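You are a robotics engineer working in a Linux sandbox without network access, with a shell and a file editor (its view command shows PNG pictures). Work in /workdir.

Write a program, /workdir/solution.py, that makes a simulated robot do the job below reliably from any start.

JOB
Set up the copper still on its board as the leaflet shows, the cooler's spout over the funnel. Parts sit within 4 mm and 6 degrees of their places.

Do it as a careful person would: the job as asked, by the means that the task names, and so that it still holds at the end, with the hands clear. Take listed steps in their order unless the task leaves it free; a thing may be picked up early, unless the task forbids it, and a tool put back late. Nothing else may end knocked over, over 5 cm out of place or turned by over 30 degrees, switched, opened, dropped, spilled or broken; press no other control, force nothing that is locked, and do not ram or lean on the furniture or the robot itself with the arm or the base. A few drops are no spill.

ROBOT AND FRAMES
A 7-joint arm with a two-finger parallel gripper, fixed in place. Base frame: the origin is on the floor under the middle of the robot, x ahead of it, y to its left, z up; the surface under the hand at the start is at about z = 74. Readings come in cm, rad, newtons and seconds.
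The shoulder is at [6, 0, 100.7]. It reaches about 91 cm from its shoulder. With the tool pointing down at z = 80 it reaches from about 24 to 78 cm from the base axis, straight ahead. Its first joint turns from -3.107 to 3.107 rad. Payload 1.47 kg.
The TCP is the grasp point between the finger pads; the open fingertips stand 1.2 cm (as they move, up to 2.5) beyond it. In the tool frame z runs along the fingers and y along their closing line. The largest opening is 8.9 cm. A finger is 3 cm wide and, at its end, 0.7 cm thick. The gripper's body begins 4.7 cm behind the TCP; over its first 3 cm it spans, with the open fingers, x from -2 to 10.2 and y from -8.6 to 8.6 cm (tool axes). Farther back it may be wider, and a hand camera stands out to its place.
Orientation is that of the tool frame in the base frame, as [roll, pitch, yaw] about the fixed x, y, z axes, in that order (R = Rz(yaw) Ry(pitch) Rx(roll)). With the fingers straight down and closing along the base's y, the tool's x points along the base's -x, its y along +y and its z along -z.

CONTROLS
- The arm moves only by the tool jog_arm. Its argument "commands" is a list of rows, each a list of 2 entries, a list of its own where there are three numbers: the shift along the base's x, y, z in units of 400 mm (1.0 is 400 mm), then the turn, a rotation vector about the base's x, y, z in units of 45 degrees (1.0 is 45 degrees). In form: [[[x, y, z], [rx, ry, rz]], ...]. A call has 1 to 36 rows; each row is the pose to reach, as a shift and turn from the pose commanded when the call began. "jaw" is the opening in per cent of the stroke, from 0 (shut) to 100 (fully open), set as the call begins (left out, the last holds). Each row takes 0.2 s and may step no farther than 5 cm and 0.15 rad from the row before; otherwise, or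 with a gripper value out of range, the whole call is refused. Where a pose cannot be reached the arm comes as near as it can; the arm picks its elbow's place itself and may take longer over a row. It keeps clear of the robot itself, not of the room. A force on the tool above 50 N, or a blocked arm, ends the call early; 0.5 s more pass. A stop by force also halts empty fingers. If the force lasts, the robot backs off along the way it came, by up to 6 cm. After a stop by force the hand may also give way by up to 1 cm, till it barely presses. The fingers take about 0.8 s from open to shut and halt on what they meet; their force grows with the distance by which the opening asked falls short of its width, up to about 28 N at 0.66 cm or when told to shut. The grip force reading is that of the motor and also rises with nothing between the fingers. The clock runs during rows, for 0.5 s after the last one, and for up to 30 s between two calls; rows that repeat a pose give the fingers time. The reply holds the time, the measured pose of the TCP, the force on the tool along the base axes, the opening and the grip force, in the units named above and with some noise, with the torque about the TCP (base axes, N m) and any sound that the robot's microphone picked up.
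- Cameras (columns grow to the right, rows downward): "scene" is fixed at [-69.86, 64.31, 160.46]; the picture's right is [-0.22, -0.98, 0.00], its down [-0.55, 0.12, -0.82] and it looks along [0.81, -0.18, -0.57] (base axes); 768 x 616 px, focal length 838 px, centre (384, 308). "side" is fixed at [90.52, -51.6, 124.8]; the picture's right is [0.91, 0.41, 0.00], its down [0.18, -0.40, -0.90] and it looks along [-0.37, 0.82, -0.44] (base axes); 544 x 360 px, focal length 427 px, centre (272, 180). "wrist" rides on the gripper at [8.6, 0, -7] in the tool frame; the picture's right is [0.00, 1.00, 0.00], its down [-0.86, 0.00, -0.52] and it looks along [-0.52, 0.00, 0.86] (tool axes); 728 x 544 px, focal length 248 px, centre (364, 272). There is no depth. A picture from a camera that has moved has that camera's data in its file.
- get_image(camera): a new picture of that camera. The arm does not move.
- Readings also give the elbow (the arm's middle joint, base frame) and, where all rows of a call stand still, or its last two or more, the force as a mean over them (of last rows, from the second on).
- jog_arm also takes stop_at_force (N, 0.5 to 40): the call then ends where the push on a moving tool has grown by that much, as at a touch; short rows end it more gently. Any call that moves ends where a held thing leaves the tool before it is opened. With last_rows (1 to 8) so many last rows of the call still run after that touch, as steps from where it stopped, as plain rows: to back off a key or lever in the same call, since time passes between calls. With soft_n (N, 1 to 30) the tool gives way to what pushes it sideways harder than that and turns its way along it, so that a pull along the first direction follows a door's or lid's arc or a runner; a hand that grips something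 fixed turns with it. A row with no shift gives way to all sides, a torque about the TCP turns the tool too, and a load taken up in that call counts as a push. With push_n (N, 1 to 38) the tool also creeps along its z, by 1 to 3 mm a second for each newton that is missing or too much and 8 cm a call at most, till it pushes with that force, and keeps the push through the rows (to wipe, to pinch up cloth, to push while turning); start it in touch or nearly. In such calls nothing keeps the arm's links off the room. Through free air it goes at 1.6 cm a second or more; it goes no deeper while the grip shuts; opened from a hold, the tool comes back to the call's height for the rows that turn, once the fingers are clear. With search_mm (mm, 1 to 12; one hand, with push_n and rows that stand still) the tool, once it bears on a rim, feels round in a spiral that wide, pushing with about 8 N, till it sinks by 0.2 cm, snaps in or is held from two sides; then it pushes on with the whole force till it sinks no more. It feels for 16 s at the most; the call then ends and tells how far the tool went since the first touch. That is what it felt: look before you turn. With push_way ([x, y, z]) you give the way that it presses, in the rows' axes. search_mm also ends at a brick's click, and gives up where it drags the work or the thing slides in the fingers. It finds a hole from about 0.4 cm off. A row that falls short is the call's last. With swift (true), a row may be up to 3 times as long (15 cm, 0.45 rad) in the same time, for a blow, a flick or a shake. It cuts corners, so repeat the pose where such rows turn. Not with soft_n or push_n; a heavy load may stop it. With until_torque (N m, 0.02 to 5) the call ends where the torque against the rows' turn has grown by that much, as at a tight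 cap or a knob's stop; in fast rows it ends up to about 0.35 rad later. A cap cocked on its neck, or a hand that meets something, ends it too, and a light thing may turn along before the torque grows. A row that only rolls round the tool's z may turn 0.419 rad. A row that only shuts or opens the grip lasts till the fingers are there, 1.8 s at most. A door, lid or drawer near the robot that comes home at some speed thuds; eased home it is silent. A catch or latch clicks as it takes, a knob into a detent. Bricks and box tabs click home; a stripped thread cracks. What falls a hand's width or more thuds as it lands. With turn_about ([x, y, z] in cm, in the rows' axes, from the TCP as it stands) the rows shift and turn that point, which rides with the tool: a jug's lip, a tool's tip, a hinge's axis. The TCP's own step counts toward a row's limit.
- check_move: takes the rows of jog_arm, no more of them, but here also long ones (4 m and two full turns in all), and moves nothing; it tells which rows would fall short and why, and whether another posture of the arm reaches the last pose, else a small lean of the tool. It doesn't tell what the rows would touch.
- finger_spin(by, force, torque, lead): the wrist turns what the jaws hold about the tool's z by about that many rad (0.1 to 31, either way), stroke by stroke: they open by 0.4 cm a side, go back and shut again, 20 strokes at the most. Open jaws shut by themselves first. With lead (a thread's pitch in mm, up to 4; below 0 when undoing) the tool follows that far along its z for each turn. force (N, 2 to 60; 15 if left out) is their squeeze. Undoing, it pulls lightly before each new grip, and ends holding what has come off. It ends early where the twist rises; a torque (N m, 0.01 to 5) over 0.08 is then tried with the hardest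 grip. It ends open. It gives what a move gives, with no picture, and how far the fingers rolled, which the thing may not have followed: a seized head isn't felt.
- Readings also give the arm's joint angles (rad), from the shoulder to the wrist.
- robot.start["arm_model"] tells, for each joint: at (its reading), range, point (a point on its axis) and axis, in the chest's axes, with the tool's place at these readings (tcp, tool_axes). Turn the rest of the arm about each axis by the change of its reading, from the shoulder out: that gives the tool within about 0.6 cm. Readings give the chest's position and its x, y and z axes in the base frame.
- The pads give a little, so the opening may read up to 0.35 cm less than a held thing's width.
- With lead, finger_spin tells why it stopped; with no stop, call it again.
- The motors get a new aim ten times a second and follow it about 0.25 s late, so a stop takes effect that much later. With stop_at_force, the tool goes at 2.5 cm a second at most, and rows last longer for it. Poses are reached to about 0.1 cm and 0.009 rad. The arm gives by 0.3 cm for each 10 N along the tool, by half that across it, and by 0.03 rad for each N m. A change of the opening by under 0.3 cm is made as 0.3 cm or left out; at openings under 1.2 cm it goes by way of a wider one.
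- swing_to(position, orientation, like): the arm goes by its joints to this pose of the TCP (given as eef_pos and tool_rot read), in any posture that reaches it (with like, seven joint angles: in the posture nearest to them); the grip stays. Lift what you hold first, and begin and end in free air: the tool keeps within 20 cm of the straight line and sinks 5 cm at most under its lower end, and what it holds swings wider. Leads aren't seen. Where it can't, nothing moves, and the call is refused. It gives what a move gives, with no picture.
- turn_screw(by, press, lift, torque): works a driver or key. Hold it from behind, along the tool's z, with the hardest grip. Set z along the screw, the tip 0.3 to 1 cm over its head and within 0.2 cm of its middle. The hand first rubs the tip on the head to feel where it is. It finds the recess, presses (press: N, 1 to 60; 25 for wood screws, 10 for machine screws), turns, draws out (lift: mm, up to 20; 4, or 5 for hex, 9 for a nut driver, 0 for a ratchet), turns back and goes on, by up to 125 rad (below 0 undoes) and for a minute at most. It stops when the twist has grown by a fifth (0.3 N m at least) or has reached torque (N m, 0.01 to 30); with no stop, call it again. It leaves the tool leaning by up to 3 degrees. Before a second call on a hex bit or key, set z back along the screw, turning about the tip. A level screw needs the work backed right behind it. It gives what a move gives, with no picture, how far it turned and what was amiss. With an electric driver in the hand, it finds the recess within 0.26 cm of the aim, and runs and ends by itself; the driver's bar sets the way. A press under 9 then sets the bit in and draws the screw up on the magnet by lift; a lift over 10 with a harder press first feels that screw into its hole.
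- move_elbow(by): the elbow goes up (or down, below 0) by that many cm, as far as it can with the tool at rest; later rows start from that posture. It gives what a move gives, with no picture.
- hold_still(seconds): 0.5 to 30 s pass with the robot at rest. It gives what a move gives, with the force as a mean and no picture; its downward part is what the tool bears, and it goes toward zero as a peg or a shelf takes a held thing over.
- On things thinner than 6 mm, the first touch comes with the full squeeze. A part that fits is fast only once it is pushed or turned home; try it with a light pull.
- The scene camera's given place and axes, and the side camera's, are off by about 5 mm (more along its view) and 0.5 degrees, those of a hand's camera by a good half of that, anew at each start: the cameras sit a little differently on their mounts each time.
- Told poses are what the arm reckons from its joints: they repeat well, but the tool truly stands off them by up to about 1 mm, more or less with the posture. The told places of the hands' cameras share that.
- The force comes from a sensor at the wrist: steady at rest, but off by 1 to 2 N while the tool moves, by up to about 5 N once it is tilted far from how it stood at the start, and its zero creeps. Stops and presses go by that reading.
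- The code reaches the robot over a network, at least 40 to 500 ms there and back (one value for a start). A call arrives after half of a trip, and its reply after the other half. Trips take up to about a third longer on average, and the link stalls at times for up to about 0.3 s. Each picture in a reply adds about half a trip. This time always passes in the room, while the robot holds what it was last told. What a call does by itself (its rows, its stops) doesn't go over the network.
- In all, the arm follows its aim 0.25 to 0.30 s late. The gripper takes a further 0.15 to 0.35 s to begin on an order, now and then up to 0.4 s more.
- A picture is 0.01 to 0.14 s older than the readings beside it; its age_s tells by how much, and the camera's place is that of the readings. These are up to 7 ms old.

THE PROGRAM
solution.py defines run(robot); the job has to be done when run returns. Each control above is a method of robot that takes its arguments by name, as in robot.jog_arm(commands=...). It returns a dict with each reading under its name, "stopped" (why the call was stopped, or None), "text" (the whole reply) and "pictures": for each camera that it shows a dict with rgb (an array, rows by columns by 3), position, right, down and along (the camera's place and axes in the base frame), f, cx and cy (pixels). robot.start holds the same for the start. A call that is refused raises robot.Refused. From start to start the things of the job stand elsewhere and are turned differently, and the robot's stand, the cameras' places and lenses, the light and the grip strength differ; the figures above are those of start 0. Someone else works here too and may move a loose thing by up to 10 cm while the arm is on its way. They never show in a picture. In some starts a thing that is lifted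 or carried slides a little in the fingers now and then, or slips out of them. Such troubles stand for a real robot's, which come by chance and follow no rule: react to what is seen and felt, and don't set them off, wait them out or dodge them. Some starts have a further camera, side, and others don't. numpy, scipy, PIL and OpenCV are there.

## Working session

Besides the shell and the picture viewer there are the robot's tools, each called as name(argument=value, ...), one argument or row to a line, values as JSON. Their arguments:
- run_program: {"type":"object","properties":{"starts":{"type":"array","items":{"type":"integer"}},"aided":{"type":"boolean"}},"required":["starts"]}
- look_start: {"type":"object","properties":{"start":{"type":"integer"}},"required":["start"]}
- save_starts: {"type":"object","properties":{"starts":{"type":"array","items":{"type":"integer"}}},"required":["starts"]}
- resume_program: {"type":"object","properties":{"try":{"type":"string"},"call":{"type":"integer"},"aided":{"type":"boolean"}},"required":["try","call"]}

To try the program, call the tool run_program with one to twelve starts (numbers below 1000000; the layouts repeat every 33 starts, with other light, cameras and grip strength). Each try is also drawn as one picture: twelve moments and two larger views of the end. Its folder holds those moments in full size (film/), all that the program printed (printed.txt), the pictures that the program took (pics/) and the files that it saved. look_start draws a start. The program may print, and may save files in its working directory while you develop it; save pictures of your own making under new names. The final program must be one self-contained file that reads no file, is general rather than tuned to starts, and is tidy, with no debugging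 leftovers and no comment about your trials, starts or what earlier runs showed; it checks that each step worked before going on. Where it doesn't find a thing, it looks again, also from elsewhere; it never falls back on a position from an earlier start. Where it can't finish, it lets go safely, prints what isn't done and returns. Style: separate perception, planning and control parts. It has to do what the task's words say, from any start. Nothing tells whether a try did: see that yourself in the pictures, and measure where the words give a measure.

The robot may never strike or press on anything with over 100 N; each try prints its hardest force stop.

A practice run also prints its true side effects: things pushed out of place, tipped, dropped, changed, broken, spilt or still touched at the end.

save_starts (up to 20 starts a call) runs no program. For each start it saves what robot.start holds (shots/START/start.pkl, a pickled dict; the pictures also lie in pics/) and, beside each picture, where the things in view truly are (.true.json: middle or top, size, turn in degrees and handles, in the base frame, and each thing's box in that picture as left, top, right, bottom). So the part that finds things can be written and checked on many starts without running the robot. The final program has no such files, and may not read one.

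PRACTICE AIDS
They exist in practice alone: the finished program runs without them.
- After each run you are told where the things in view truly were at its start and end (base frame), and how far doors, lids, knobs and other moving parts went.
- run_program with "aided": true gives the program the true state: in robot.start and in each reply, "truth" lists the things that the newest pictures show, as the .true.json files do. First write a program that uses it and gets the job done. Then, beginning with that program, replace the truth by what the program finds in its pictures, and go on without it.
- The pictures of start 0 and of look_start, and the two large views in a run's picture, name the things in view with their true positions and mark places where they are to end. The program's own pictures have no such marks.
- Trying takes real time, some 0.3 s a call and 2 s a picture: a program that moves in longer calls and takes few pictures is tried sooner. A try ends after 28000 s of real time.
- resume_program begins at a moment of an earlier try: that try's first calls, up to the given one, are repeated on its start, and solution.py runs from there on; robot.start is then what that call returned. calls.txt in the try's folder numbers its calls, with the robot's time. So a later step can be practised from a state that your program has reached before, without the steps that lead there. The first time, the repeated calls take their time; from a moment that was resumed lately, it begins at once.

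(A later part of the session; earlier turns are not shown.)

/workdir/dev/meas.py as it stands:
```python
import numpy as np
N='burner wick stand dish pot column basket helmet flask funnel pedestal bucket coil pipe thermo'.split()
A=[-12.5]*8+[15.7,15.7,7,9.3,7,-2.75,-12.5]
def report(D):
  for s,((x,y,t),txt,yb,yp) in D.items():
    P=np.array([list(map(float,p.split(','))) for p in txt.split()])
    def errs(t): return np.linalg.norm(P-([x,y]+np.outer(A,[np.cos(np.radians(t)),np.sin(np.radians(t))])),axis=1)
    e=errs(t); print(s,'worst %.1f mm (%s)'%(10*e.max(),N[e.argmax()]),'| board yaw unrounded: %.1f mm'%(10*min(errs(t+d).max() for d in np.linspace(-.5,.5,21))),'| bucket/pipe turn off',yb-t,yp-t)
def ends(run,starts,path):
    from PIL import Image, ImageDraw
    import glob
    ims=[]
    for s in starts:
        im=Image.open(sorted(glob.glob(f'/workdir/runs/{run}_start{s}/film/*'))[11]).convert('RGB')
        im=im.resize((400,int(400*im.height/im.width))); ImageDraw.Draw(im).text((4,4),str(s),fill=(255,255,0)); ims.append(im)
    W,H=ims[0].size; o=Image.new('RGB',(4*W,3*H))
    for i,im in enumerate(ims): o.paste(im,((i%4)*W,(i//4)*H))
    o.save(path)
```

run_program(
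  starts=[1000,1001,1002,1003,1004,1005,1006,1007,1008,1009,1010,1011],
  aided=false,
)

```text
start 1000: the program ran to its end; ended at 547 s after 197 calls; force stops 0; side effects: none; picture: runs/044_start1000/film.png
truly, at the start (base frame, cm): still board middle [59.4, 26.8, 75.1], turned -44.0 degrees; spirit burner middle [39.1, 25.1, 76.1], turned 104.0 degrees; wick holder middle [56.9, -9.2, 75.7], turned -146.0 degrees; iron stand middle [37.4, 45.5, 77.9], turned -44.0 degrees; clay heat dish middle [14.8, 45.5, 75.0], turned -150.0 degrees; still pot middle [28.4, 31.5, 78.2], turned -45.0 degrees; herb column middle [46.5, 19.3, 76.9], turned -45.0 degrees; lavender basket middle [53.7, 14.9, 77.0], turned 127.0 degrees; onion helmet middle [58.8, 7.6, 77.7], turned -30.0 degrees; collecting flask middle [61.1, -4.1, 76.8], turned 56.0 degrees; enamel funnel middle [48.6, 3.9, 75.9], turned -1.0 degrees; cooler pedestal middle [85.9, 10.6, 78.6], turned 71.0 degrees; cooler bucket middle [78.1, -0.5, 78.3], turned -45.0 degrees; cooling coil middle [71.0, -10.4, 79.8], turned 18.0 degrees; swan neck pipe middle [83.6, -9.7, 80.1], turned -135.0 degrees; dial thermometer middle [42.6, 14.1, 75.7], turned -165.0 degrees
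truly, at the end (base frame, cm): still board middle [59.4, 26.8, 75.1], turned -44.0 degrees; spirit burner middle [50.5, 35.6, 77.7], turned 135.0 degrees; wick holder middle [50.5, 35.6, 80.1], turned -144.0 degrees; iron stand middle [50.4, 35.3, 79.5], turned -134.0 degrees; clay heat dish middle [50.4, 35.3, 83.8], turned -133.0 degrees; still pot middle [50.4, 35.5, 88.0], turned -73.0 degrees; herb column middle [50.4, 35.4, 93.9], turned -43.0 degrees; lavender basket middle [50.4, 35.4, 95.6], turned 144.0 degrees; onion helmet middle [50.4, 35.5, 99.3], turned -13.0 degrees; collecting flask middle [70.9, 16.0, 78.4], turned 73.0 degrees; enamel funnel middle [70.9, 16.0, 81.6], turned 16.0 degrees; cooler pedestal middle [64.5, 22.0, 80.2], turned 73.0 degrees; cooler bucket middle [66.2, 20.4, 88.5], turned -43.0 degrees; cooling coil middle [64.5, 22.0, 91.1], turned 49.0 degrees; swan neck pipe middle [57.4, 28.7, 101.4], turned -44.0 degrees; dial thermometer middle [50.4, 35.4, 106.5], turned -133.0 degrees
The still is set up.

start 1001: the program ran to its end; ended at 584 s after 219 calls; force stops 0; side effects: none; picture: runs/044_start1001/film.png
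truly, at the start (base frame, cm): still board middle [65.0, 24.1, 75.1], turned -40.0 degrees; spirit burner middle [41.3, 24.9, 76.1], turned 55.0 degrees; wick holder middle [54.1, -2.6, 75.7], turned 40.0 degrees; iron stand middle [61.5, 53.1, 77.9], turned -51.0 degrees; clay heat dish middle [28.4, 55.1, 75.0], turned 167.0 degrees; still pot middle [29.9, 31.1, 78.2], turned -45.0 degrees; herb column middle [47.9, 15.0, 76.9], turned 46.0 degrees; lavender basket middle [57.8, 12.5, 77.0], turned -132.0 degrees; onion helmet middle [61.2, 4.6, 77.7], turned -43.0 degrees; collecting flask middle [64.0, -8.5, 76.8], turned 167.0 degrees; enamel funnel middle [35.6, 16.3, 75.9], turned -163.0 degrees; cooler pedestal middle [89.9, 3.0, 78.6], turned -9.0 degrees; cooler bucket middle [78.3, -6.0, 78.3], turned -45.0 degrees; cooling coil middle [71.8, -17.7, 79.8], turned -33.0 degrees; swan neck pipe middle [87.2, -13.3, 80.1], turned -135.0 degrees; dial thermometer middle [47.3, 45.2, 75.7], turned -88.0 degrees
truly, at the end (base frame, cm): still board middle [65.0, 24.1, 75.1], turned -40.0 degrees; spirit burner middle [55.6, 32.2, 77.7], turned 45.0 degrees; wick holder middle [55.6, 32.2, 80.1], turned 75.0 degrees; iron stand middle [55.5, 32.2, 79.5], turned -40.0 degrees; clay heat dish middle [55.5, 32.2, 83.8], turned 82.0 degrees; still pot middle [55.4, 32.2, 88.0], turned -55.0 degrees; herb column middle [55.4, 32.2, 93.9], turned 66.0 degrees; lavender basket middle [55.4, 32.2, 95.6], turned -112.0 degrees; onion helmet middle [55.4, 32.2, 99.3], turned -9.0 degrees; collecting flask middle [76.9, 13.9, 78.4], turned -174.0 degrees; enamel funnel middle [77.0, 13.9, 81.6], turned -107.0 degrees; cooler pedestal middle [70.3, 19.6, 80.2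], turned 11.0 degrees; cooler bucket middle [72.0, 18.2, 88.5], turned -40.0 degrees; cooling coil middle [70.2, 19.6, 91.1], turned 6.0 degrees; swan neck pipe middle [62.8, 26.0, 101.4], turned -41.0 degrees; dial thermometer middle [55.4, 32.3, 106.5], turned -144.0 degrees
Setback: the arm did not get through (stopped in row 7: the held thing left the tool; the commanded pose is now the measured one).
The still is set up.

start 1002: the program ran to its end; ended at 685 s after 258 calls; force stops 0; side effects: none; picture: runs/044_start1002/film.png
truly, at the start (base frame, cm): still board middle [64.0, 37.1, 75.1], turned -45.0 degrees; spirit burner middle [42.7, 39.7, 76.1], turned -45.0 degrees; wick holder middle [44.5, 30.5, 75.1], turned 135.0 degrees; iron stand middle [49.6, 68.3, 77.9], turned -136.0 degrees; clay heat dish middle [20.8, 56.9, 75.0], turned 51.0 degrees; still pot middle [27.8, 40.5, 78.2], turned -139.0 degrees; herb column middle [47.9, 34.3, 76.9], turned 46.0 degrees; lavender basket middle [55.3, 26.6, 77.0], turned -70.0 degrees; onion helmet middle [64.4, 16.5, 77.7], turned -42.0 degrees; collecting flask middle [56.8, 9.7, 76.8], turned -120.0 degrees; enamel funnel middle [48.1, 14.6, 75.9], turned 43.0 degrees; cooler pedestal middle [89.6, 21.0, 78.6], turned 55.0 degrees; cooler bucket middle [78.0, 8.7, 78.3], turned -30.0 degrees; cooling coil middle [69.0, -0.7, 79.8], turned 58.0 degrees; swan neck pipe middle [87.2, 0.9, 80.1], turned -135.0 degrees; dial thermometer middle [46.5, 56.1, 75.7], turned -42.0 degrees
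truly, at the end (base frame, cm): still board middle [64.0, 37.1, 75.1], turned -45.0 degrees; spirit burner middle [55.3, 46.1, 77.7], turned -136.0 degrees; wick holder middle [55.3, 46.1, 80.1], turned 30.0 degrees; iron stand middle [55.2, 46.0, 79.5], turned -135.0 degrees; clay heat dish middle [55.3, 46.0, 83.8], turned -39.0 degrees; still pot middle [55.1, 46.0, 88.0], turned -153.0 degrees; herb column middle [55.1, 46.1, 93.9], turned 76.0 degrees; lavender basket middle [55.1, 46.0, 95.6], turned -60.0 degrees; onion helmet middle [55.2, 46.1, 99.3], turned -12.0 degrees; collecting flask middle [75.1, 26.1, 78.4], turned -120.0 degrees; enamel funnel middle [75.2, 26.1, 81.6], turned -32.0 degrees; cooler pedestal middle [68.9, 32.1, 80.2], turned 70.0 degrees; cooler bucket middle [70.5, 30.5, 88.5], turned -46.0 degrees; cooling coil middle [68.9, 32.1, 91.1], turned 88.0 degrees; swan neck pipe middle [62.1, 39.2, 101.4], turned -46.0 degrees; dial thermometer middle [55.2, 46.2, 106.5], turned -26.0 degrees
Setback: the pot is not where it was.
Setback: the arm did not get through (stopped in row 5: the held thing left the tool; the commanded pose is now the measured one).
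The still is set up.

start 1003: the program ran to its end; ended at 533 s after 208 calls; force stops 0; side effects: none; picture: runs/044_start1003/film.png
truly, at the start (base frame, cm): still board middle [56.1, -24.7, 75.1], turned -93.0 degrees; spirit burner middle [41.8, -7.6, 76.1], turned -10.0 degrees; wick holder middle [31.8, -31.5, 75.7], turned -107.0 degrees; iron stand middle [61.0, 8.8, 77.9], turned 90.0 degrees; clay heat dish middle [37.0, 25.2, 75.0], turned -160.0 degrees; still pot middle [45.7, 7.2, 78.2], turned -81.0 degrees; herb column middle [29.5, -1.9, 76.9], turned -118.0 degrees; lavender basket middle [38.6, -24.0, 77.0], turned -106.0 degrees; onion helmet middle [41.1, -36.5, 77.7], turned 73.0 degrees; collecting flask middle [29.5, -40.4, 76.8], turned 54.0 degrees; enamel funnel middle [36.5, -15.2, 75.9], turned -12.0 degrees; cooler pedestal middle [63.5, -51.2, 78.6], turned 0.0 degrees; cooler bucket middle [41.2, -55.3, 78.3], turned -138.0 degrees; cooling coil middle [25.7, -55.7, 79.8], turned 175.0 degrees; swan neck pipe middle [42.2, -66.0, 80.1], turned 180.0 degrees; dial thermometer middle [31.4, -21.6, 75.7], turned 103.0 degrees
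truly, at the end (base frame, cm): still board middle [56.1, -24.7, 75.1], turned -93.0 degrees; spirit burner middle [56.9, -12.3, 77.7], turned -14.0 degrees; wick holder middle [57.0, -12.3, 80.1], turned -64.0 degrees; iron stand middle [56.8, -12.2, 79.5], turned 87.0 degrees; clay heat dish middle [56.8, -12.3, 83.8], turned -147.0 degrees; still pot middle [56.9, -12.3, 88.0], turned -114.0 degrees; herb column middle [56.9, -12.3, 93.9], turned -136.0 degrees; lavender basket middle [56.8, -12.2, 95.6], turned -95.0 degrees; onion helmet middle [56.9, -12.2, 99.3], turned 100.0 degrees; collecting flask middle [55.1, -40.4, 78.4], turned 81.0 degrees; enamel funnel middle [55.1, -40.3, 81.6], turned -10.0 degrees; cooler pedestal middle [55.7, -31.7, 80.2], turned 12.0 degrees; cooler bucket middle [55.6, -34.1, 88.5], turned -93.0 degrees; cooling coil middle [55.7, -31.7, 91.1], turned -143.0 degrees; swan neck pipe middle [56.4, -22.0, 101.4], turned -93.0 degrees; dial thermometer middle [57.0, -12.3, 106.5], turned 145.0 degrees
The still is set up.

start 1004: the program ran to its end; ended at 540 s after 220 calls; force stops 0; side effects: none; picture: runs/044_start1004/film.png
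truly, at the start (base frame, cm): still board middle [60.4, 30.1, 75.1], turned -42.0 degrees; spirit burner middle [19.0, 34.3, 76.1], turned 156.0 degrees; wick holder middle [36.2, 42.2, 75.7], turned 147.0 degrees; iron stand middle [41.3, 61.5, 77.9], turned -72.0 degrees; clay heat dish middle [26.4, 51.6, 75.0], turned -81.0 degrees; still pot middle [30.9, 27.8, 78.2], turned 58.0 degrees; herb column middle [47.7, 20.6, 76.9], turned -138.0 degrees; lavender basket middle [59.9, 12.4, 77.0], turned 36.0 degrees; onion helmet middle [51.1, 3.5, 77.7], turned 43.0 degrees; collecting flask middle [65.0, 5.1, 76.8], turned -111.0 degrees; enamel funnel middle [58.4, -5.2, 75.9], turned 55.0 degrees; cooler pedestal middle [83.1, 9.9, 78.6], turned -165.0 degrees; cooler bucket middle [76.0, -1.7, 78.3], turned -42.0 degrees; cooling coil middle [70.4, -10.8, 79.8], turned -49.0 degrees; swan neck pipe middle [83.6, -9.7, 80.1], turned -135.0 degrees; dial thermometer middle [40.1, 13.2, 76.1], turned -45.0 degrees
truly, at the end (base frame, cm): still board middle [60.4, 30.1, 75.1], turned -42.0 degrees; spirit burner middle [51.2, 38.6, 77.7], turned 128.0 degrees; wick holder middle [51.1, 38.6, 80.1], turned 134.0 degrees; iron stand middle [51.2, 38.5, 79.5], turned -42.0 degrees; clay heat dish middle [51.2, 38.6, 83.8], turned -169.0 degrees; still pot middle [51.1, 38.6, 88.0], turned 61.0 degrees; herb column middle [51.1, 38.5, 93.9], turned -120.0 degrees; lavender basket middle [51.0, 38.5, 95.6], turned 68.0 degrees; onion helmet middle [51.2, 38.5, 99.3], turned 92.0 degrees; collecting flask middle [72.1, 19.7, 78.4], turned -93.0 degrees; enamel funnel middle [72.1, 19.6, 81.6], turned 29.0 degrees; cooler pedestal middle [65.6, 25.5, 80.2],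 turned -148.0 degrees; cooler bucket middle [67.4, 23.9, 88.5], turned -42.0 degrees; cooling coil middle [65.7, 25.5, 91.1], turned -16.0 degrees; swan neck pipe middle [58.4, 32.0, 101.4], turned -41.0 degrees; dial thermometer middle [51.1, 38.4, 106.5], turned -28.0 degrees
The still is set up.

start 1005: the program ran to its end; ended at 647 s after 255 calls; force stops 0; side effects: none; picture: runs/044_start1005/film.png
truly, at the start (base frame, cm): still board middle [59.0, -17.9, 75.1], turned -94.0 degrees; spirit burner middle [42.1, -6.7, 76.1], turned -25.0 degrees; wick holder middle [34.0, 17.8, 75.7], turned 159.0 degrees; iron stand middle [70.0, 16.1, 77.9], turned 176.0 degrees; clay heat dish middle [49.4, 29.3, 75.0], turned -8.0 degrees; still pot middle [38.4, 6.6, 78.2], turned -87.0 degrees; herb column middle [44.9, -15.2, 76.9], turned 174.0 degrees; lavender basket middle [42.7, -23.8, 77.0], turned -83.0 degrees; onion helmet middle [43.5, -34.8, 77.7], turned -94.0 degrees; collecting flask middle [31.5, -28.6, 76.8], turned 62.0 degrees; enamel funnel middle [32.7, -19.0, 76.3], turned -90.0 degrees; cooler pedestal middle [58.2, -45.3, 78.6], turned 161.0 degrees; cooler bucket middle [44.0, -48.4, 78.3], turned -108.0 degrees; cooling coil middle [30.6, -45.9, 79.8], turned 128.0 degrees; swan neck pipe middle [47.2, -61.0, 80.1], turned 180.0 degrees; dial thermometer middle [50.8, 9.9, 75.7], turned -88.0 degrees
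truly, at the end (base frame, cm): still board middle [59.0, -17.9, 75.1], turned -94.0 degrees; spirit burner middle [60.1, -5.4, 77.7], turned 13.0 degrees; wick holder middle [60.2, -5.4, 80.1], turned 79.0 degrees; iron stand middle [60.0, -5.4, 79.5], turned 176.0 degrees; clay heat dish middle [60.0, -5.4, 83.8], turned -58.0 degrees; still pot middle [60.1, -5.4, 88.0], turned -106.0 degrees; herb column middle [60.1, -5.5, 93.9], turned 9.0 degrees; lavender basket middle [60.0, -5.5, 95.6], turned -54.0 degrees; onion helmet middle [60.1, -5.4, 99.3], turned -52.0 degrees; collecting flask middle [57.9, -33.5, 78.4], turned 71.0 degrees; enamel funnel middle [57.8, -33.6, 81.6], turned -34.0 degrees; cooler pedestal middle [58.5, -24.9, 80.2], turned 173.0 degrees; cooler bucket middle [58.3, -27.3, 88.5], turned -94.0 degrees; cooling coil middle [58.6, -25.0, 91.1], turned 169.0 degrees; swan neck pipe middle [59.4, -15.2, 101.4], turned -94.0 degrees; dial thermometer middle [60.1, -5.4, 106.5], turned -168.0 degrees
Setback: the arm did not get through (stopped in row 9: the held thing left the tool; the commanded pose is now the measured one).
Setback: the arm did not get through (stopped in row 5: the held thing left the tool; the commanded pose is now the measured one).
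The still is set up.

start 1006: the program ran to its end; ended at 569 s after 214 calls; force stops 0; side effects: none; picture: runs/044_start1006/film.png
truly, at the start (base frame, cm): still board middle [55.3, 38.3, 75.1], turned -53.0 degrees; spirit burner middle [49.7, 3.0, 76.1], turned -134.0 degrees; wick holder middle [43.1, 18.6, 75.7], turned -32.0 degrees; iron stand middle [35.0, 63.4, 77.9], turned 56.0 degrees; clay heat dish middle [18.5, 68.6, 75.0], turned 128.0 degrees; still pot middle [21.7, 48.2, 78.2], turned -42.0 degrees; herb column middle [29.5, 39.3, 76.9], turned 30.0 degrees; lavender basket middle [48.4, 23.8, 77.0], turned -57.0 degrees; onion helmet middle [54.1, 14.7, 77.7], turned -53.0 degrees; collecting flask middle [76.0, 23.3, 76.8], turned -133.0 degrees; enamel funnel middle [26.2, 21.6, 75.9], turned 139.0 degrees; cooler pedestal middle [86.4, 15.5, 78.6], turned 77.0 degrees; cooler bucket middle [66.3, 5.9, 78.3], turned -28.0 degrees; cooling coil middle [61.9, -6.7, 79.8], turned -44.0 degrees; swan neck pipe middle [76.5, -2.7, 80.1], turned -135.0 degrees; dial thermometer middle [38.6, 30.3, 75.7], turned -132.0 degrees
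truly, at the end (base frame, cm): still board middle [55.3, 38.3, 75.1], turned -53.0 degrees; spirit burner middle [47.7, 48.4, 77.7], turned -52.0 degrees; wick holder middle [47.7, 48.4, 80.1], turned -11.0 degrees; iron stand middle [47.8, 48.3, 79.5], turned 37.0 degrees; clay heat dish middle [47.8, 48.2, 83.8], turned 105.0 degrees; still pot middle [47.8, 48.3, 88.0], turned -65.0 degrees; herb column middle [47.7, 48.4, 93.9], turned -3.0 degrees; lavender basket middle [47.6, 48.4, 95.6], turned -34.0 degrees; onion helmet middle [47.8, 48.5, 99.3], turned -15.0 degrees; collecting flask middle [64.8, 25.8, 78.4], turned -125.0 degrees; enamel funnel middle [64.9, 25.8, 81.6], turned 116.0 degrees; cooler pedestal middle [59.6, 32.8, 80.2], turned 100.0 degrees; cooler bucket middle [60.9, 31.0, 88.5], turned -52.0 degrees; cooling coil middle [59.5, 32.9, 91.1], turned -7.0 degrees; swan neck pipe middle [53.7, 40.7, 101.4], turned -53.0 degrees; dial thermometer middle [47.9, 48.5, 106.5], turned -139.0 degrees
Setback: the column is not where it was.
The still is set up.

start 1007: the program ran to its end; ended at 689 s after 245 calls; force stops 0; side effects: none; picture: runs/044_start1007/film.png
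truly, at the start (base frame, cm): still board middle [53.2, -20.9, 75.1], turned -93.0 degrees; spirit burner middle [35.3, -6.4, 76.1], turned -106.0 degrees; wick holder middle [35.3, -20.4, 75.7], turned -62.0 degrees; iron stand middle [61.6, 11.2, 77.9], turned -142.0 degrees; clay heat dish middle [42.7, 29.3, 75.0], turned -126.0 degrees; still pot middle [39.2, 10.7, 78.2], turned -12.0 degrees; herb column middle [37.0, -14.2, 76.9], turned -95.0 degrees; lavender basket middle [39.1, -27.2, 77.0], turned -88.0 degrees; onion helmet middle [37.6, -37.1, 77.7], turned 101.0 degrees; collecting flask middle [28.0, -39.0, 76.8], turned -94.0 degrees; enamel funnel middle [25.9, -2.9, 75.4], turned -176.0 degrees; cooler pedestal middle [57.3, -49.3, 78.6], turned -37.0 degrees; cooler bucket middle [39.6, -51.8, 78.3], turned 173.0 degrees; cooling coil middle [42.5, -74.1, 79.8], turned 41.0 degrees; swan neck pipe middle [42.2, -61.0, 80.1], turned 180.0 degrees; dial thermometer middle [29.0, -27.0, 75.7], turned -89.0 degrees
truly, at the end (base frame, cm): still board middle [53.2, -20.9, 75.1], turned -93.0 degrees; spirit burner middle [54.0, -8.5, 77.7], turned -49.0 degrees; wick holder middle [53.9, -8.4, 80.1], turned 41.0 degrees; iron stand middle [54.0, -8.5, 79.5], turned 176.0 degrees; clay heat dish middle [53.9, -8.4, 83.8], turned -159.0 degrees; still pot middle [54.0, -8.4, 88.0], turned -37.0 degrees; herb column middle [54.0, -8.5, 93.9], turned -68.0 degrees; lavender basket middle [54.0, -8.5, 95.6], turned -47.0 degrees; onion helmet middle [54.0, -8.5, 99.3], turned 138.0 degrees; collecting flask middle [52.3, -36.6, 78.4], turned -72.0 degrees; enamel funnel middle [52.3, -36.6, 81.6], turned 81.0 degrees; cooler pedestal middle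 [52.8, -27.9, 80.2], turned -26.0 degrees; cooler bucket middle [52.7, -30.2, 88.5], turned -93.0 degrees; cooling coil middle [52.8, -27.9, 91.1], turned 71.0 degrees; swan neck pipe middle [53.4, -18.2, 101.4], turned -93.0 degrees; dial thermometer middle [54.0, -8.4, 106.5], turned -108.0 degrees
Setback: the arm did not get through (stopped in row 5: the held thing left the tool; the commanded pose is now the measured one).
The still is set up.

start 1008: the program ran to its end; ended at 550 s after 216 calls; force stops 0; side effects: none; picture: runs/044_start1008/film.png
truly, at the start (base frame, cm): still board middle [55.1, -32.1, 75.1], turned -94.0 degrees; spirit burner middle [39.7, -17.1, 76.1], turned 1.0 degrees; wick holder middle [49.8, 1.9, 75.7], turned -72.0 degrees; iron stand middle [68.0, -1.5, 77.9], turned -92.0 degrees; clay heat dish middle [55.3, 18.4, 75.0], turned -168.0 degrees; still pot middle [37.4, -4.3, 78.2], turned -86.0 degrees; herb column middle [39.9, -24.6, 76.9], turned -88.0 degrees; lavender basket middle [33.3, -63.2, 77.0], turned 102.0 degrees; onion helmet middle [39.9, -46.3, 77.7], turned -97.0 degrees; collecting flask middle [30.4, -45.0, 76.8], turned -114.0 degrees; enamel funnel middle [41.2, -35.0, 75.9], turned -173.0 degrees; cooler pedestal middle [58.2, -59.3, 78.6], turned 155.0 degrees; cooler bucket middle [45.3, -61.1, 78.3], turned -88.0 degrees; cooling coil middle [30.3, -72.8, 79.8], turned 112.0 degrees; swan neck pipe middle [47.2, -76.0, 80.1], turned 180.0 degrees; dial thermometer middle [32.7, -29.0, 76.1], turned -90.0 degrees
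truly, at the end (base frame, cm): still board middle [55.1, -32.1, 75.1], turned -94.0 degrees; spirit burner middle [56.0, -19.6, 77.7], turned 72.0 degrees; wick holder middle [56.0, -19.6, 80.1], turned -106.0 degrees; iron stand middle [56.0, -19.6, 79.5], turned -94.0 degrees; clay heat dish middle [55.9, -19.7, 83.8], turned 143.0 degrees; still pot middle [56.0, -19.6, 88.0], turned -90.0 degrees; herb column middle [56.0, -19.6, 93.9], turned -77.0 degrees; lavender basket middle [55.9, -19.6, 95.6], turned 143.0 degrees; onion helmet middle [55.9, -19.6, 99.3], turned -56.0 degrees; collecting flask middle [54.0, -47.7, 78.4], turned -103.0 degrees; enamel funnel middle [54.0, -47.7, 81.6], turned -176.0 degrees; cooler pedestal middle [54.7, -39.0, 80.2], turned 151.0 degrees; cooler bucket middle [54.4, -41.3, 88.5], turned -96.0 degrees; cooling coil middle [54.7, -39.0, 91.1], turned 153.0 degrees; swan neck pipe middle [55.3, -29.3, 101.4], turned -93.0 degrees; dial thermometer middle [55.8, -19.6, 106.5], turned -64.0 degrees
Setback: the fingers missed the bucket.
The still is set up.

start 1009: the program ran to its end; ended at 596 s after 235 calls; force stops 0; side effects: none; picture: runs/044_start1009/film.png
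truly, at the start (base frame, cm): still board middle [55.9, 30.3, 75.1], turned -52.0 degrees; spirit burner middle [26.3, 49.9, 76.1], turned -32.0 degrees; wick holder middle [28.4, 21.1, 75.7], turned 127.0 degrees; iron stand middle [43.0, 57.4, 77.9], turned 42.0 degrees; clay heat dish middle [25.9, 69.5, 75.0], turned -139.0 degrees; still pot middle [26.1, 32.8, 78.2], turned -39.0 degrees; herb column middle [43.4, 22.3, 76.9], turned -44.0 degrees; lavender basket middle [48.8, 13.5, 77.0], turned -45.0 degrees; onion helmet middle [55.3, 9.0, 77.7], turned -48.0 degrees; collecting flask middle [45.1, 6.1, 76.8], turned 78.0 degrees; enamel funnel middle [35.9, 24.9, 75.9], turned -51.0 degrees; cooler pedestal middle [86.1, 11.3, 78.6], turned -52.0 degrees; cooler bucket middle [73.6, 3.3, 78.3], turned -19.0 degrees; cooling coil middle [64.6, -9.3, 79.8], turned 8.0 degrees; swan neck pipe middle [80.1, -6.2, 80.1], turned -135.0 degrees; dial thermometer middle [59.8, -1.5, 75.7], turned 107.0 degrees
truly, at the end (base frame, cm): still board middle [55.9, 30.3, 75.1], turned -52.0 degrees; spirit burner middle [48.3, 40.2, 77.7], turned -67.0 degrees; wick holder middle [48.3, 40.2, 80.1], turned 166.0 degrees; iron stand middle [48.2, 40.1, 79.5], turned 38.0 degrees; clay heat dish middle [48.2, 40.1, 83.8], turned 153.0 degrees; still pot middle [48.2, 40.2, 88.0], turned -63.0 degrees; herb column middle [48.2, 40.1, 93.9], turned -35.0 degrees; lavender basket middle [48.2, 40.1, 95.6], turned -22.0 degrees; onion helmet middle [48.3, 40.2, 99.3], turned -24.0 degrees; collecting flask middle [65.5, 18.0, 78.4], turned 85.0 degrees; enamel funnel middle [65.5, 18.0, 81.6], turned -74.0 degrees; cooler pedestal middle [60.1, 24.9, 80.2], turned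 -44.0 degrees; cooler bucket middle [61.6, 23.1, 88.5], turned -51.0 degrees; cooling coil middle [60.2, 24.8, 91.1], turned 46.0 degrees; swan neck pipe middle [54.3, 32.5, 101.4], turned -52.0 degrees; dial thermometer middle [48.3, 40.2, 106.5], turned -155.0 degrees
Setback: the fingers missed the stand.
The still is set up.

start 1010: the program ran to its end; ended at 549 s after 204 calls; force stops 0; side effects: none; picture: runs/044_start1010/film.png
truly, at the start (base frame, cm): still board middle [59.2, 34.2, 75.1], turned -46.0 degrees; spirit burner middle [33.9, 26.9, 76.1], turned -51.0 degrees; wick holder middle [39.2, 21.4, 75.7], turned -172.0 degrees; iron stand middle [34.3, 60.8, 77.9], turned -148.0 degrees; clay heat dish middle [13.0, 47.9, 75.0], turned -19.0 degrees; still pot middle [23.2, 33.1, 78.2], turned -144.0 degrees; herb column middle [46.7, 28.1, 76.9], turned -31.0 degrees; lavender basket middle [54.3, 20.8, 77.0], turned -25.0 degrees; onion helmet middle [58.7, 11.0, 77.7], turned -53.0 degrees; collecting flask middle [54.2, 1.7, 76.8], turned 160.0 degrees; enamel funnel middle [39.2, 9.2, 75.9], turned -127.0 degrees; cooler pedestal middle [88.6, 12.6, 78.6], turned -68.0 degrees; cooler bucket middle [72.5, 5.6, 78.3], turned -35.0 degrees; cooling coil middle [62.4, -9.7, 79.8], turned 129.0 degrees; swan neck pipe middle [80.1, -6.2, 80.1], turned -135.0 degrees; dial thermometer middle [42.8, 16.7, 75.7], turned 129.0 degrees
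truly, at the end (base frame, cm): still board middle [59.2, 34.2, 75.1], turned -46.0 degrees; spirit burner middle [50.6, 43.2, 77.7], turned -65.0 degrees; wick holder middle [50.6, 43.2, 80.1], turned -174.0 degrees; iron stand middle [50.5, 43.2, 79.5], turned -136.0 degrees; clay heat dish middle [50.6, 43.2, 83.8], turned 26.0 degrees; still pot middle [50.5, 43.2, 88.0], turned -159.0 degrees; herb column middle [50.6, 43.2, 93.9], turned -17.0 degrees; lavender basket middle [50.5, 43.1, 95.6], turned -10.0 degrees; onion helmet middle [50.5, 43.1, 99.3], turned -29.0 degrees; collecting flask middle [70.1, 22.8, 78.4], turned 174.0 degrees; enamel funnel middle [70.2, 22.9, 81.6], turned -174.0 degrees; cooler pedestal middle [64.1, 29.2, 80.2], turned -53.0 degrees; cooler bucket middle [65.8, 27.5, 88.5], turned -46.0 degrees; cooling coil middle [64.2, 29.2, 91.1], turned 173.0 degrees; swan neck pipe middle [57.4, 36.2, 101.4], turned -45.0 degrees; dial thermometer middle [50.5, 43.2, 106.5], turned 173.0 degrees
The still is set up.

start 1011: the program ran to its end; ended at 522 s after 200 calls; force stops 0; side effects: none; picture: runs/044_start1011/film.png
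truly, at the start (base frame, cm): still board middle [56.4, -13.2, 75.1], turned -85.0 degrees; spirit burner middle [42.7, 11.1, 76.1], turned -83.0 degrees; wick holder middle [27.9, 24.1, 75.7], turned 87.0 degrees; iron stand middle [67.2, 23.7, 77.9], turned 53.0 degrees; clay heat dish middle [38.8, 25.5, 75.0], turned 35.0 degrees; still pot middle [31.1, 7.5, 78.2], turned -14.0 degrees; herb column middle [35.8, -6.1, 76.9], turned -83.0 degrees; lavender basket middle [25.4, -22.6, 77.0], turned 27.0 degrees; onion helmet middle [35.7, -27.4, 77.7], turned 54.0 degrees; collecting flask middle [34.0, -16.5, 76.8], turned 117.0 degrees; enamel funnel middle [42.8, -44.9, 75.9], turned 71.0 degrees; cooler pedestal middle [63.5, -48.6, 78.6], turned -21.0 degrees; cooler bucket middle [41.7, -66.1, 78.3], turned -153.0 degrees; cooling coil middle [31.8, -43.1, 79.8], turned -55.0 degrees; swan neck pipe middle [42.2, -56.0, 80.1], turned 180.0 degrees; dial thermometer middle [42.5, -16.7, 75.7], turned 144.0 degrees
truly, at the end (base frame, cm): still board middle [56.4, -13.2, 75.1], turned -85.0 degrees; spirit burner middle [55.4, -0.7, 77.7], turned -94.0 degrees; wick holder middle [55.5, -0.7, 80.1], turned 47.0 degrees; iron stand middle [55.3, -0.7, 79.5], turned 95.0 degrees; clay heat dish middle [55.3, -0.7, 83.8], turned -51.0 degrees; still pot middle [55.3, -0.8, 88.0], turned -28.0 degrees; herb column middle [55.3, -0.8, 93.9], turned -64.0 degrees; lavender basket middle [55.3, -0.8, 95.6], turned 77.0 degrees; onion helmet middle [55.4, -0.8, 99.3], turned 105.0 degrees; collecting flask middle [57.8, -28.8, 78.4], turned 122.0 degrees; enamel funnel middle [57.8, -28.8, 81.6], turned 77.0 degrees; cooler pedestal middle [57.1, -20.2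, 80.2], turned -1.0 degrees; cooler bucket middle [57.2, -22.5, 88.5], turned -86.0 degrees; cooling coil middle [57.1, -20.2, 91.1], turned -20.0 degrees; swan neck pipe middle [56.3, -10.6, 101.4], turned -85.0 degrees; dial thermometer middle [55.5, -0.8, 106.5], turned 149.0 degrees
The still is set up.
```

```bash
cd /workdir/dev && python3 - <<'E'
from meas import *
D={
1000:((59.4,26.8,-44),'50.5,35.6 50.5,35.6 50.4,35.3 50.4,35.3 50.4,35.5 50.4,35.4 50.4,35.4 50.4,35.5 70.9,16.0 70.9,16.0 64.5,22.0 66.2,20.4 64.5,22.0 57.4,28.7 50.4,35.4',-43,-44),
1001:((65.0,24.1,-40),'55.6,32.2 55.6,32.2 55.5,32.2 55.5,32.2 55.4,32.2 55.4,32.2 55.4,32.2 55.4,32.2 76.9,13.9 77.0,13.9 70.3,19.6 72.0,18.2 70.2,19.6 62.8,26.0 55.4,32.3',-40,-41),
1002:((64.0,37.1,-45),'55.3,46.1 55.3,46.1 55.2,46.0 55.3,46.0 55.1,46.0 55.1,46.1 55.1,46.0 55.2,46.1 75.1,26.1 75.2,26.1 68.9,32.1 70.5,30.5 68.9,32.1 62.1,39.2 55.2,46.2',-46,-46),
1003:((56.1,-24.7,-93),'56.9,-12.3 57.0,-12.3 56.8,-12.2 56.8,-12.3 56.9,-12.3 56.9,-12.3 56.8,-12.2 56.9,-12.2 55.1,-40.4 55.1,-40.3 55.7,-31.7 55.6,-34.1 55.7,-31.7 56.4,-22.0 57.0,-12.3',-93,-93),
1004:((60.4,30.1,-42),'51.2,38.6 51.1,38.6 51.2,38.5 51.2,38.6 51.1,38.6 51.1,38.5 51.0,38.5 51.2,38.5 72.1,19.7 72.1,19.6 65.6,25.5 67.4,23.9 65.7,25.5 58.4,32.0 51.1,38.4',-42,-41),
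1005:((59.0,-17.9,-94),'60.1,-5.4 60.2,-5.4 60.0,-5.4 60.0,-5.4 60.1,-5.4 60.1,-5.5 60.0,-5.5 60.1,-5.4 57.9,-33.5 57.8,-33.6 58.5,-24.9 58.3,-27.3 58.6,-25.0 59.4,-15.2 60.1,-5.4',-94,-94),
1006:((55.3,38.3,-53),'47.7,48.4 47.7,48.4 47.8,48.3 47.8,48.2 47.8,48.3 47.7,48.4 47.6,48.4 47.8,48.5 64.8,25.8 64.9,25.8 59.6,32.8 60.9,31.0 59.5,32.9 53.7,40.7 47.9,48.5',-52,-53),
1007:((53.2,-20.9,-93),'54.0,-8.5 53.9,-8.4 54.0,-8.5 53.9,-8.4 54.0,-8.4 54.0,-8.5 54.0,-8.5 54.0,-8.5 52.3,-36.6 52.3,-36.6 52.8,-27.9 52.7,-30.2 52.8,-27.9 53.4,-18.2 54.0,-8.4',-93,-93),
1008:((55.1,-32.1,-94),'56.0,-19.6 56.0,-19.6 56.0,-19.6 55.9,-19.7 56.0,-19.6 56.0,-19.6 55.9,-19.6 55.9,-19.6 54.0,-47.7 54.0,-47.7 54.7,-39.0 54.4,-41.3 54.7,-39.0 55.3,-29.3 55.8,-19.6',-96,-93),
1009:((55.9,30.3,-52),'48.3,40.2 48.3,40.2 48.2,40.1 48.2,40.1 48.2,40.2 48.2,40.1 48.2,40.1 48.3,40.2 65.5,18.0 65.5,18.0 60.1,24.9 61.6,23.1 60.2,24.8 54.3,32.5 48.3,40.2',-51,-52),
1010:((59.2,34.2,-46),'50.6,43.2 50.6,43.2 50.5,43.2 50.6,43.2 50.5,43.2 50.6,43.2 50.5,43.1 50.5,43.1 70.1,22.8 70.2,22.9 64.1,29.2 65.8,27.5 64.2,29.2 57.4,36.2 50.5,43.2',-46,-45),
1011:((56.4,-13.2,-85),'55.4,-0.7 55.5,-0.7 55.3,-0.7 55.3,-0.7 55.3,-0.8 55.3,-0.8 55.3,-0.8 55.4,-0.8 57.8,-28.8 57.8,-28.8 57.1,-20.2 57.2,-22.5 57.1,-20.2 56.3,-10.6 55.5,-0.8',-86,-85)}
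report(D)
ends('044',range(1000,1012),'/tmp/ends.png')
E
cd /workdir; cmp solution.py runs/044_start1000/solution.py && cmp solution.py dev/solution_cand4.py && echo final-is-validated-build
```

```text
1000 worst 2.3 mm (flask) | board yaw unrounded: 1.9 mm | bucket/pipe turn off 1 0
1001 worst 1.9 mm (burner) | board yaw unrounded: 1.6 mm | bucket/pipe turn off 0 -1
1002 worst 2.6 mm (thermo) | board yaw unrounded: 2.2 mm | bucket/pipe turn off -1 -1
1003 worst 2.6 mm (wick) | board yaw unrounded: 1.6 mm | bucket/pipe turn off 0 0
1004 worst 1.6 mm (burner) | board yaw unrounded: 1.4 mm | bucket/pipe turn off 0 1
1005 worst 3.3 mm (wick) | board yaw unrounded: 2.2 mm | bucket/pipe turn off 0 0
1006 worst 2.5 mm (thermo) | board yaw unrounded: 2.3 mm | bucket/pipe turn off 1 0
1007 worst 1.7 mm (burner) | board yaw unrounded: 0.9 mm | bucket/pipe turn off 0 0
1008 worst 1.7 mm (thermo) | board yaw unrounded: 1.2 mm | bucket/pipe turn off -2 1
1009 worst 1.6 mm (pedestal) | board yaw unrounded: 1.6 mm | bucket/pipe turn off 1 0
1010 worst 1.4 mm (coil) | board yaw unrounded: 1.3 mm | bucket/pipe turn off 0 1
1011 worst 2.0 mm (pipe) | board yaw unrounded: 1.8 mm | bucket/pipe turn off -1 0
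final-is-validated-build
```

View /tmp/ends.png

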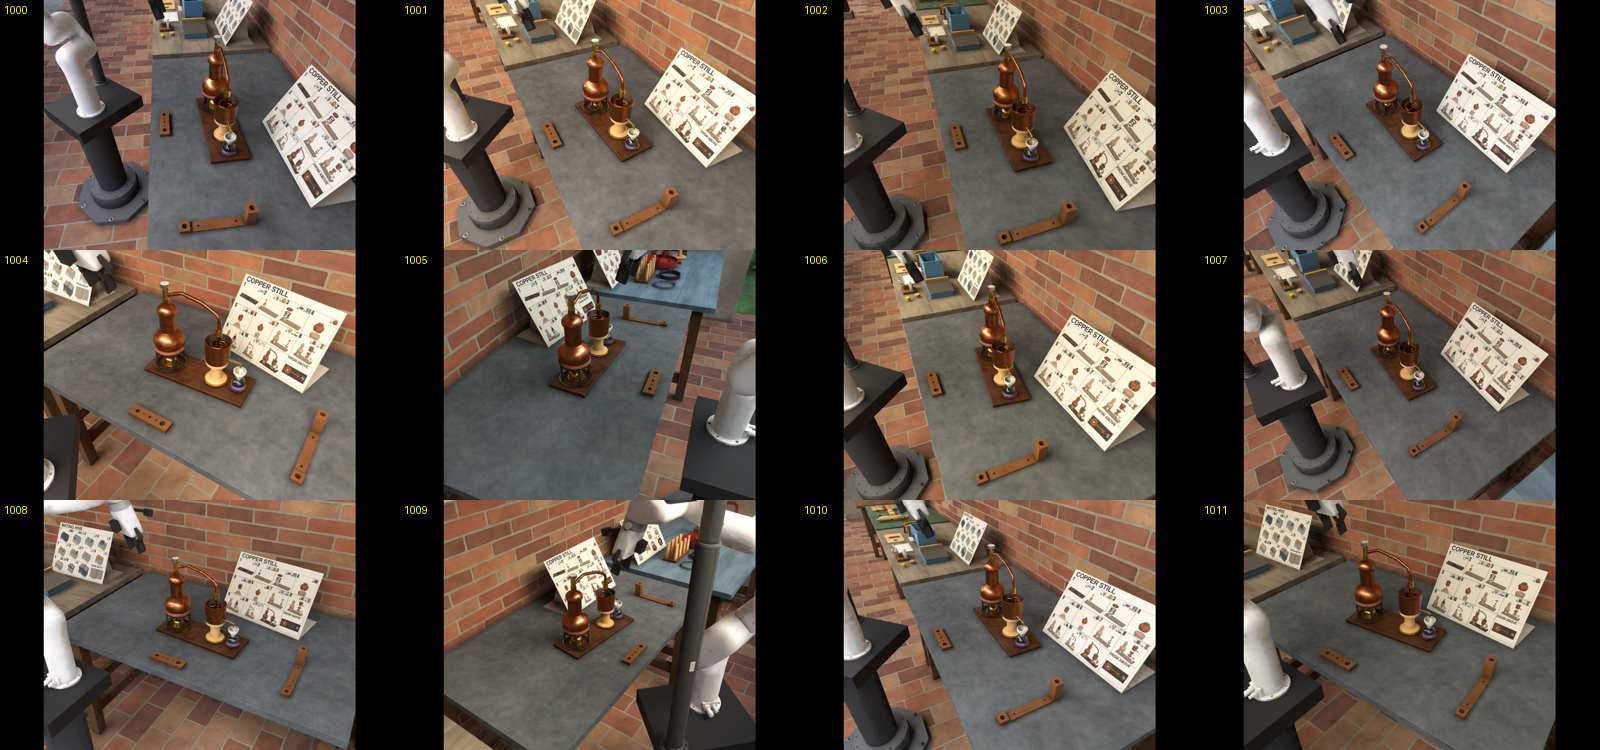

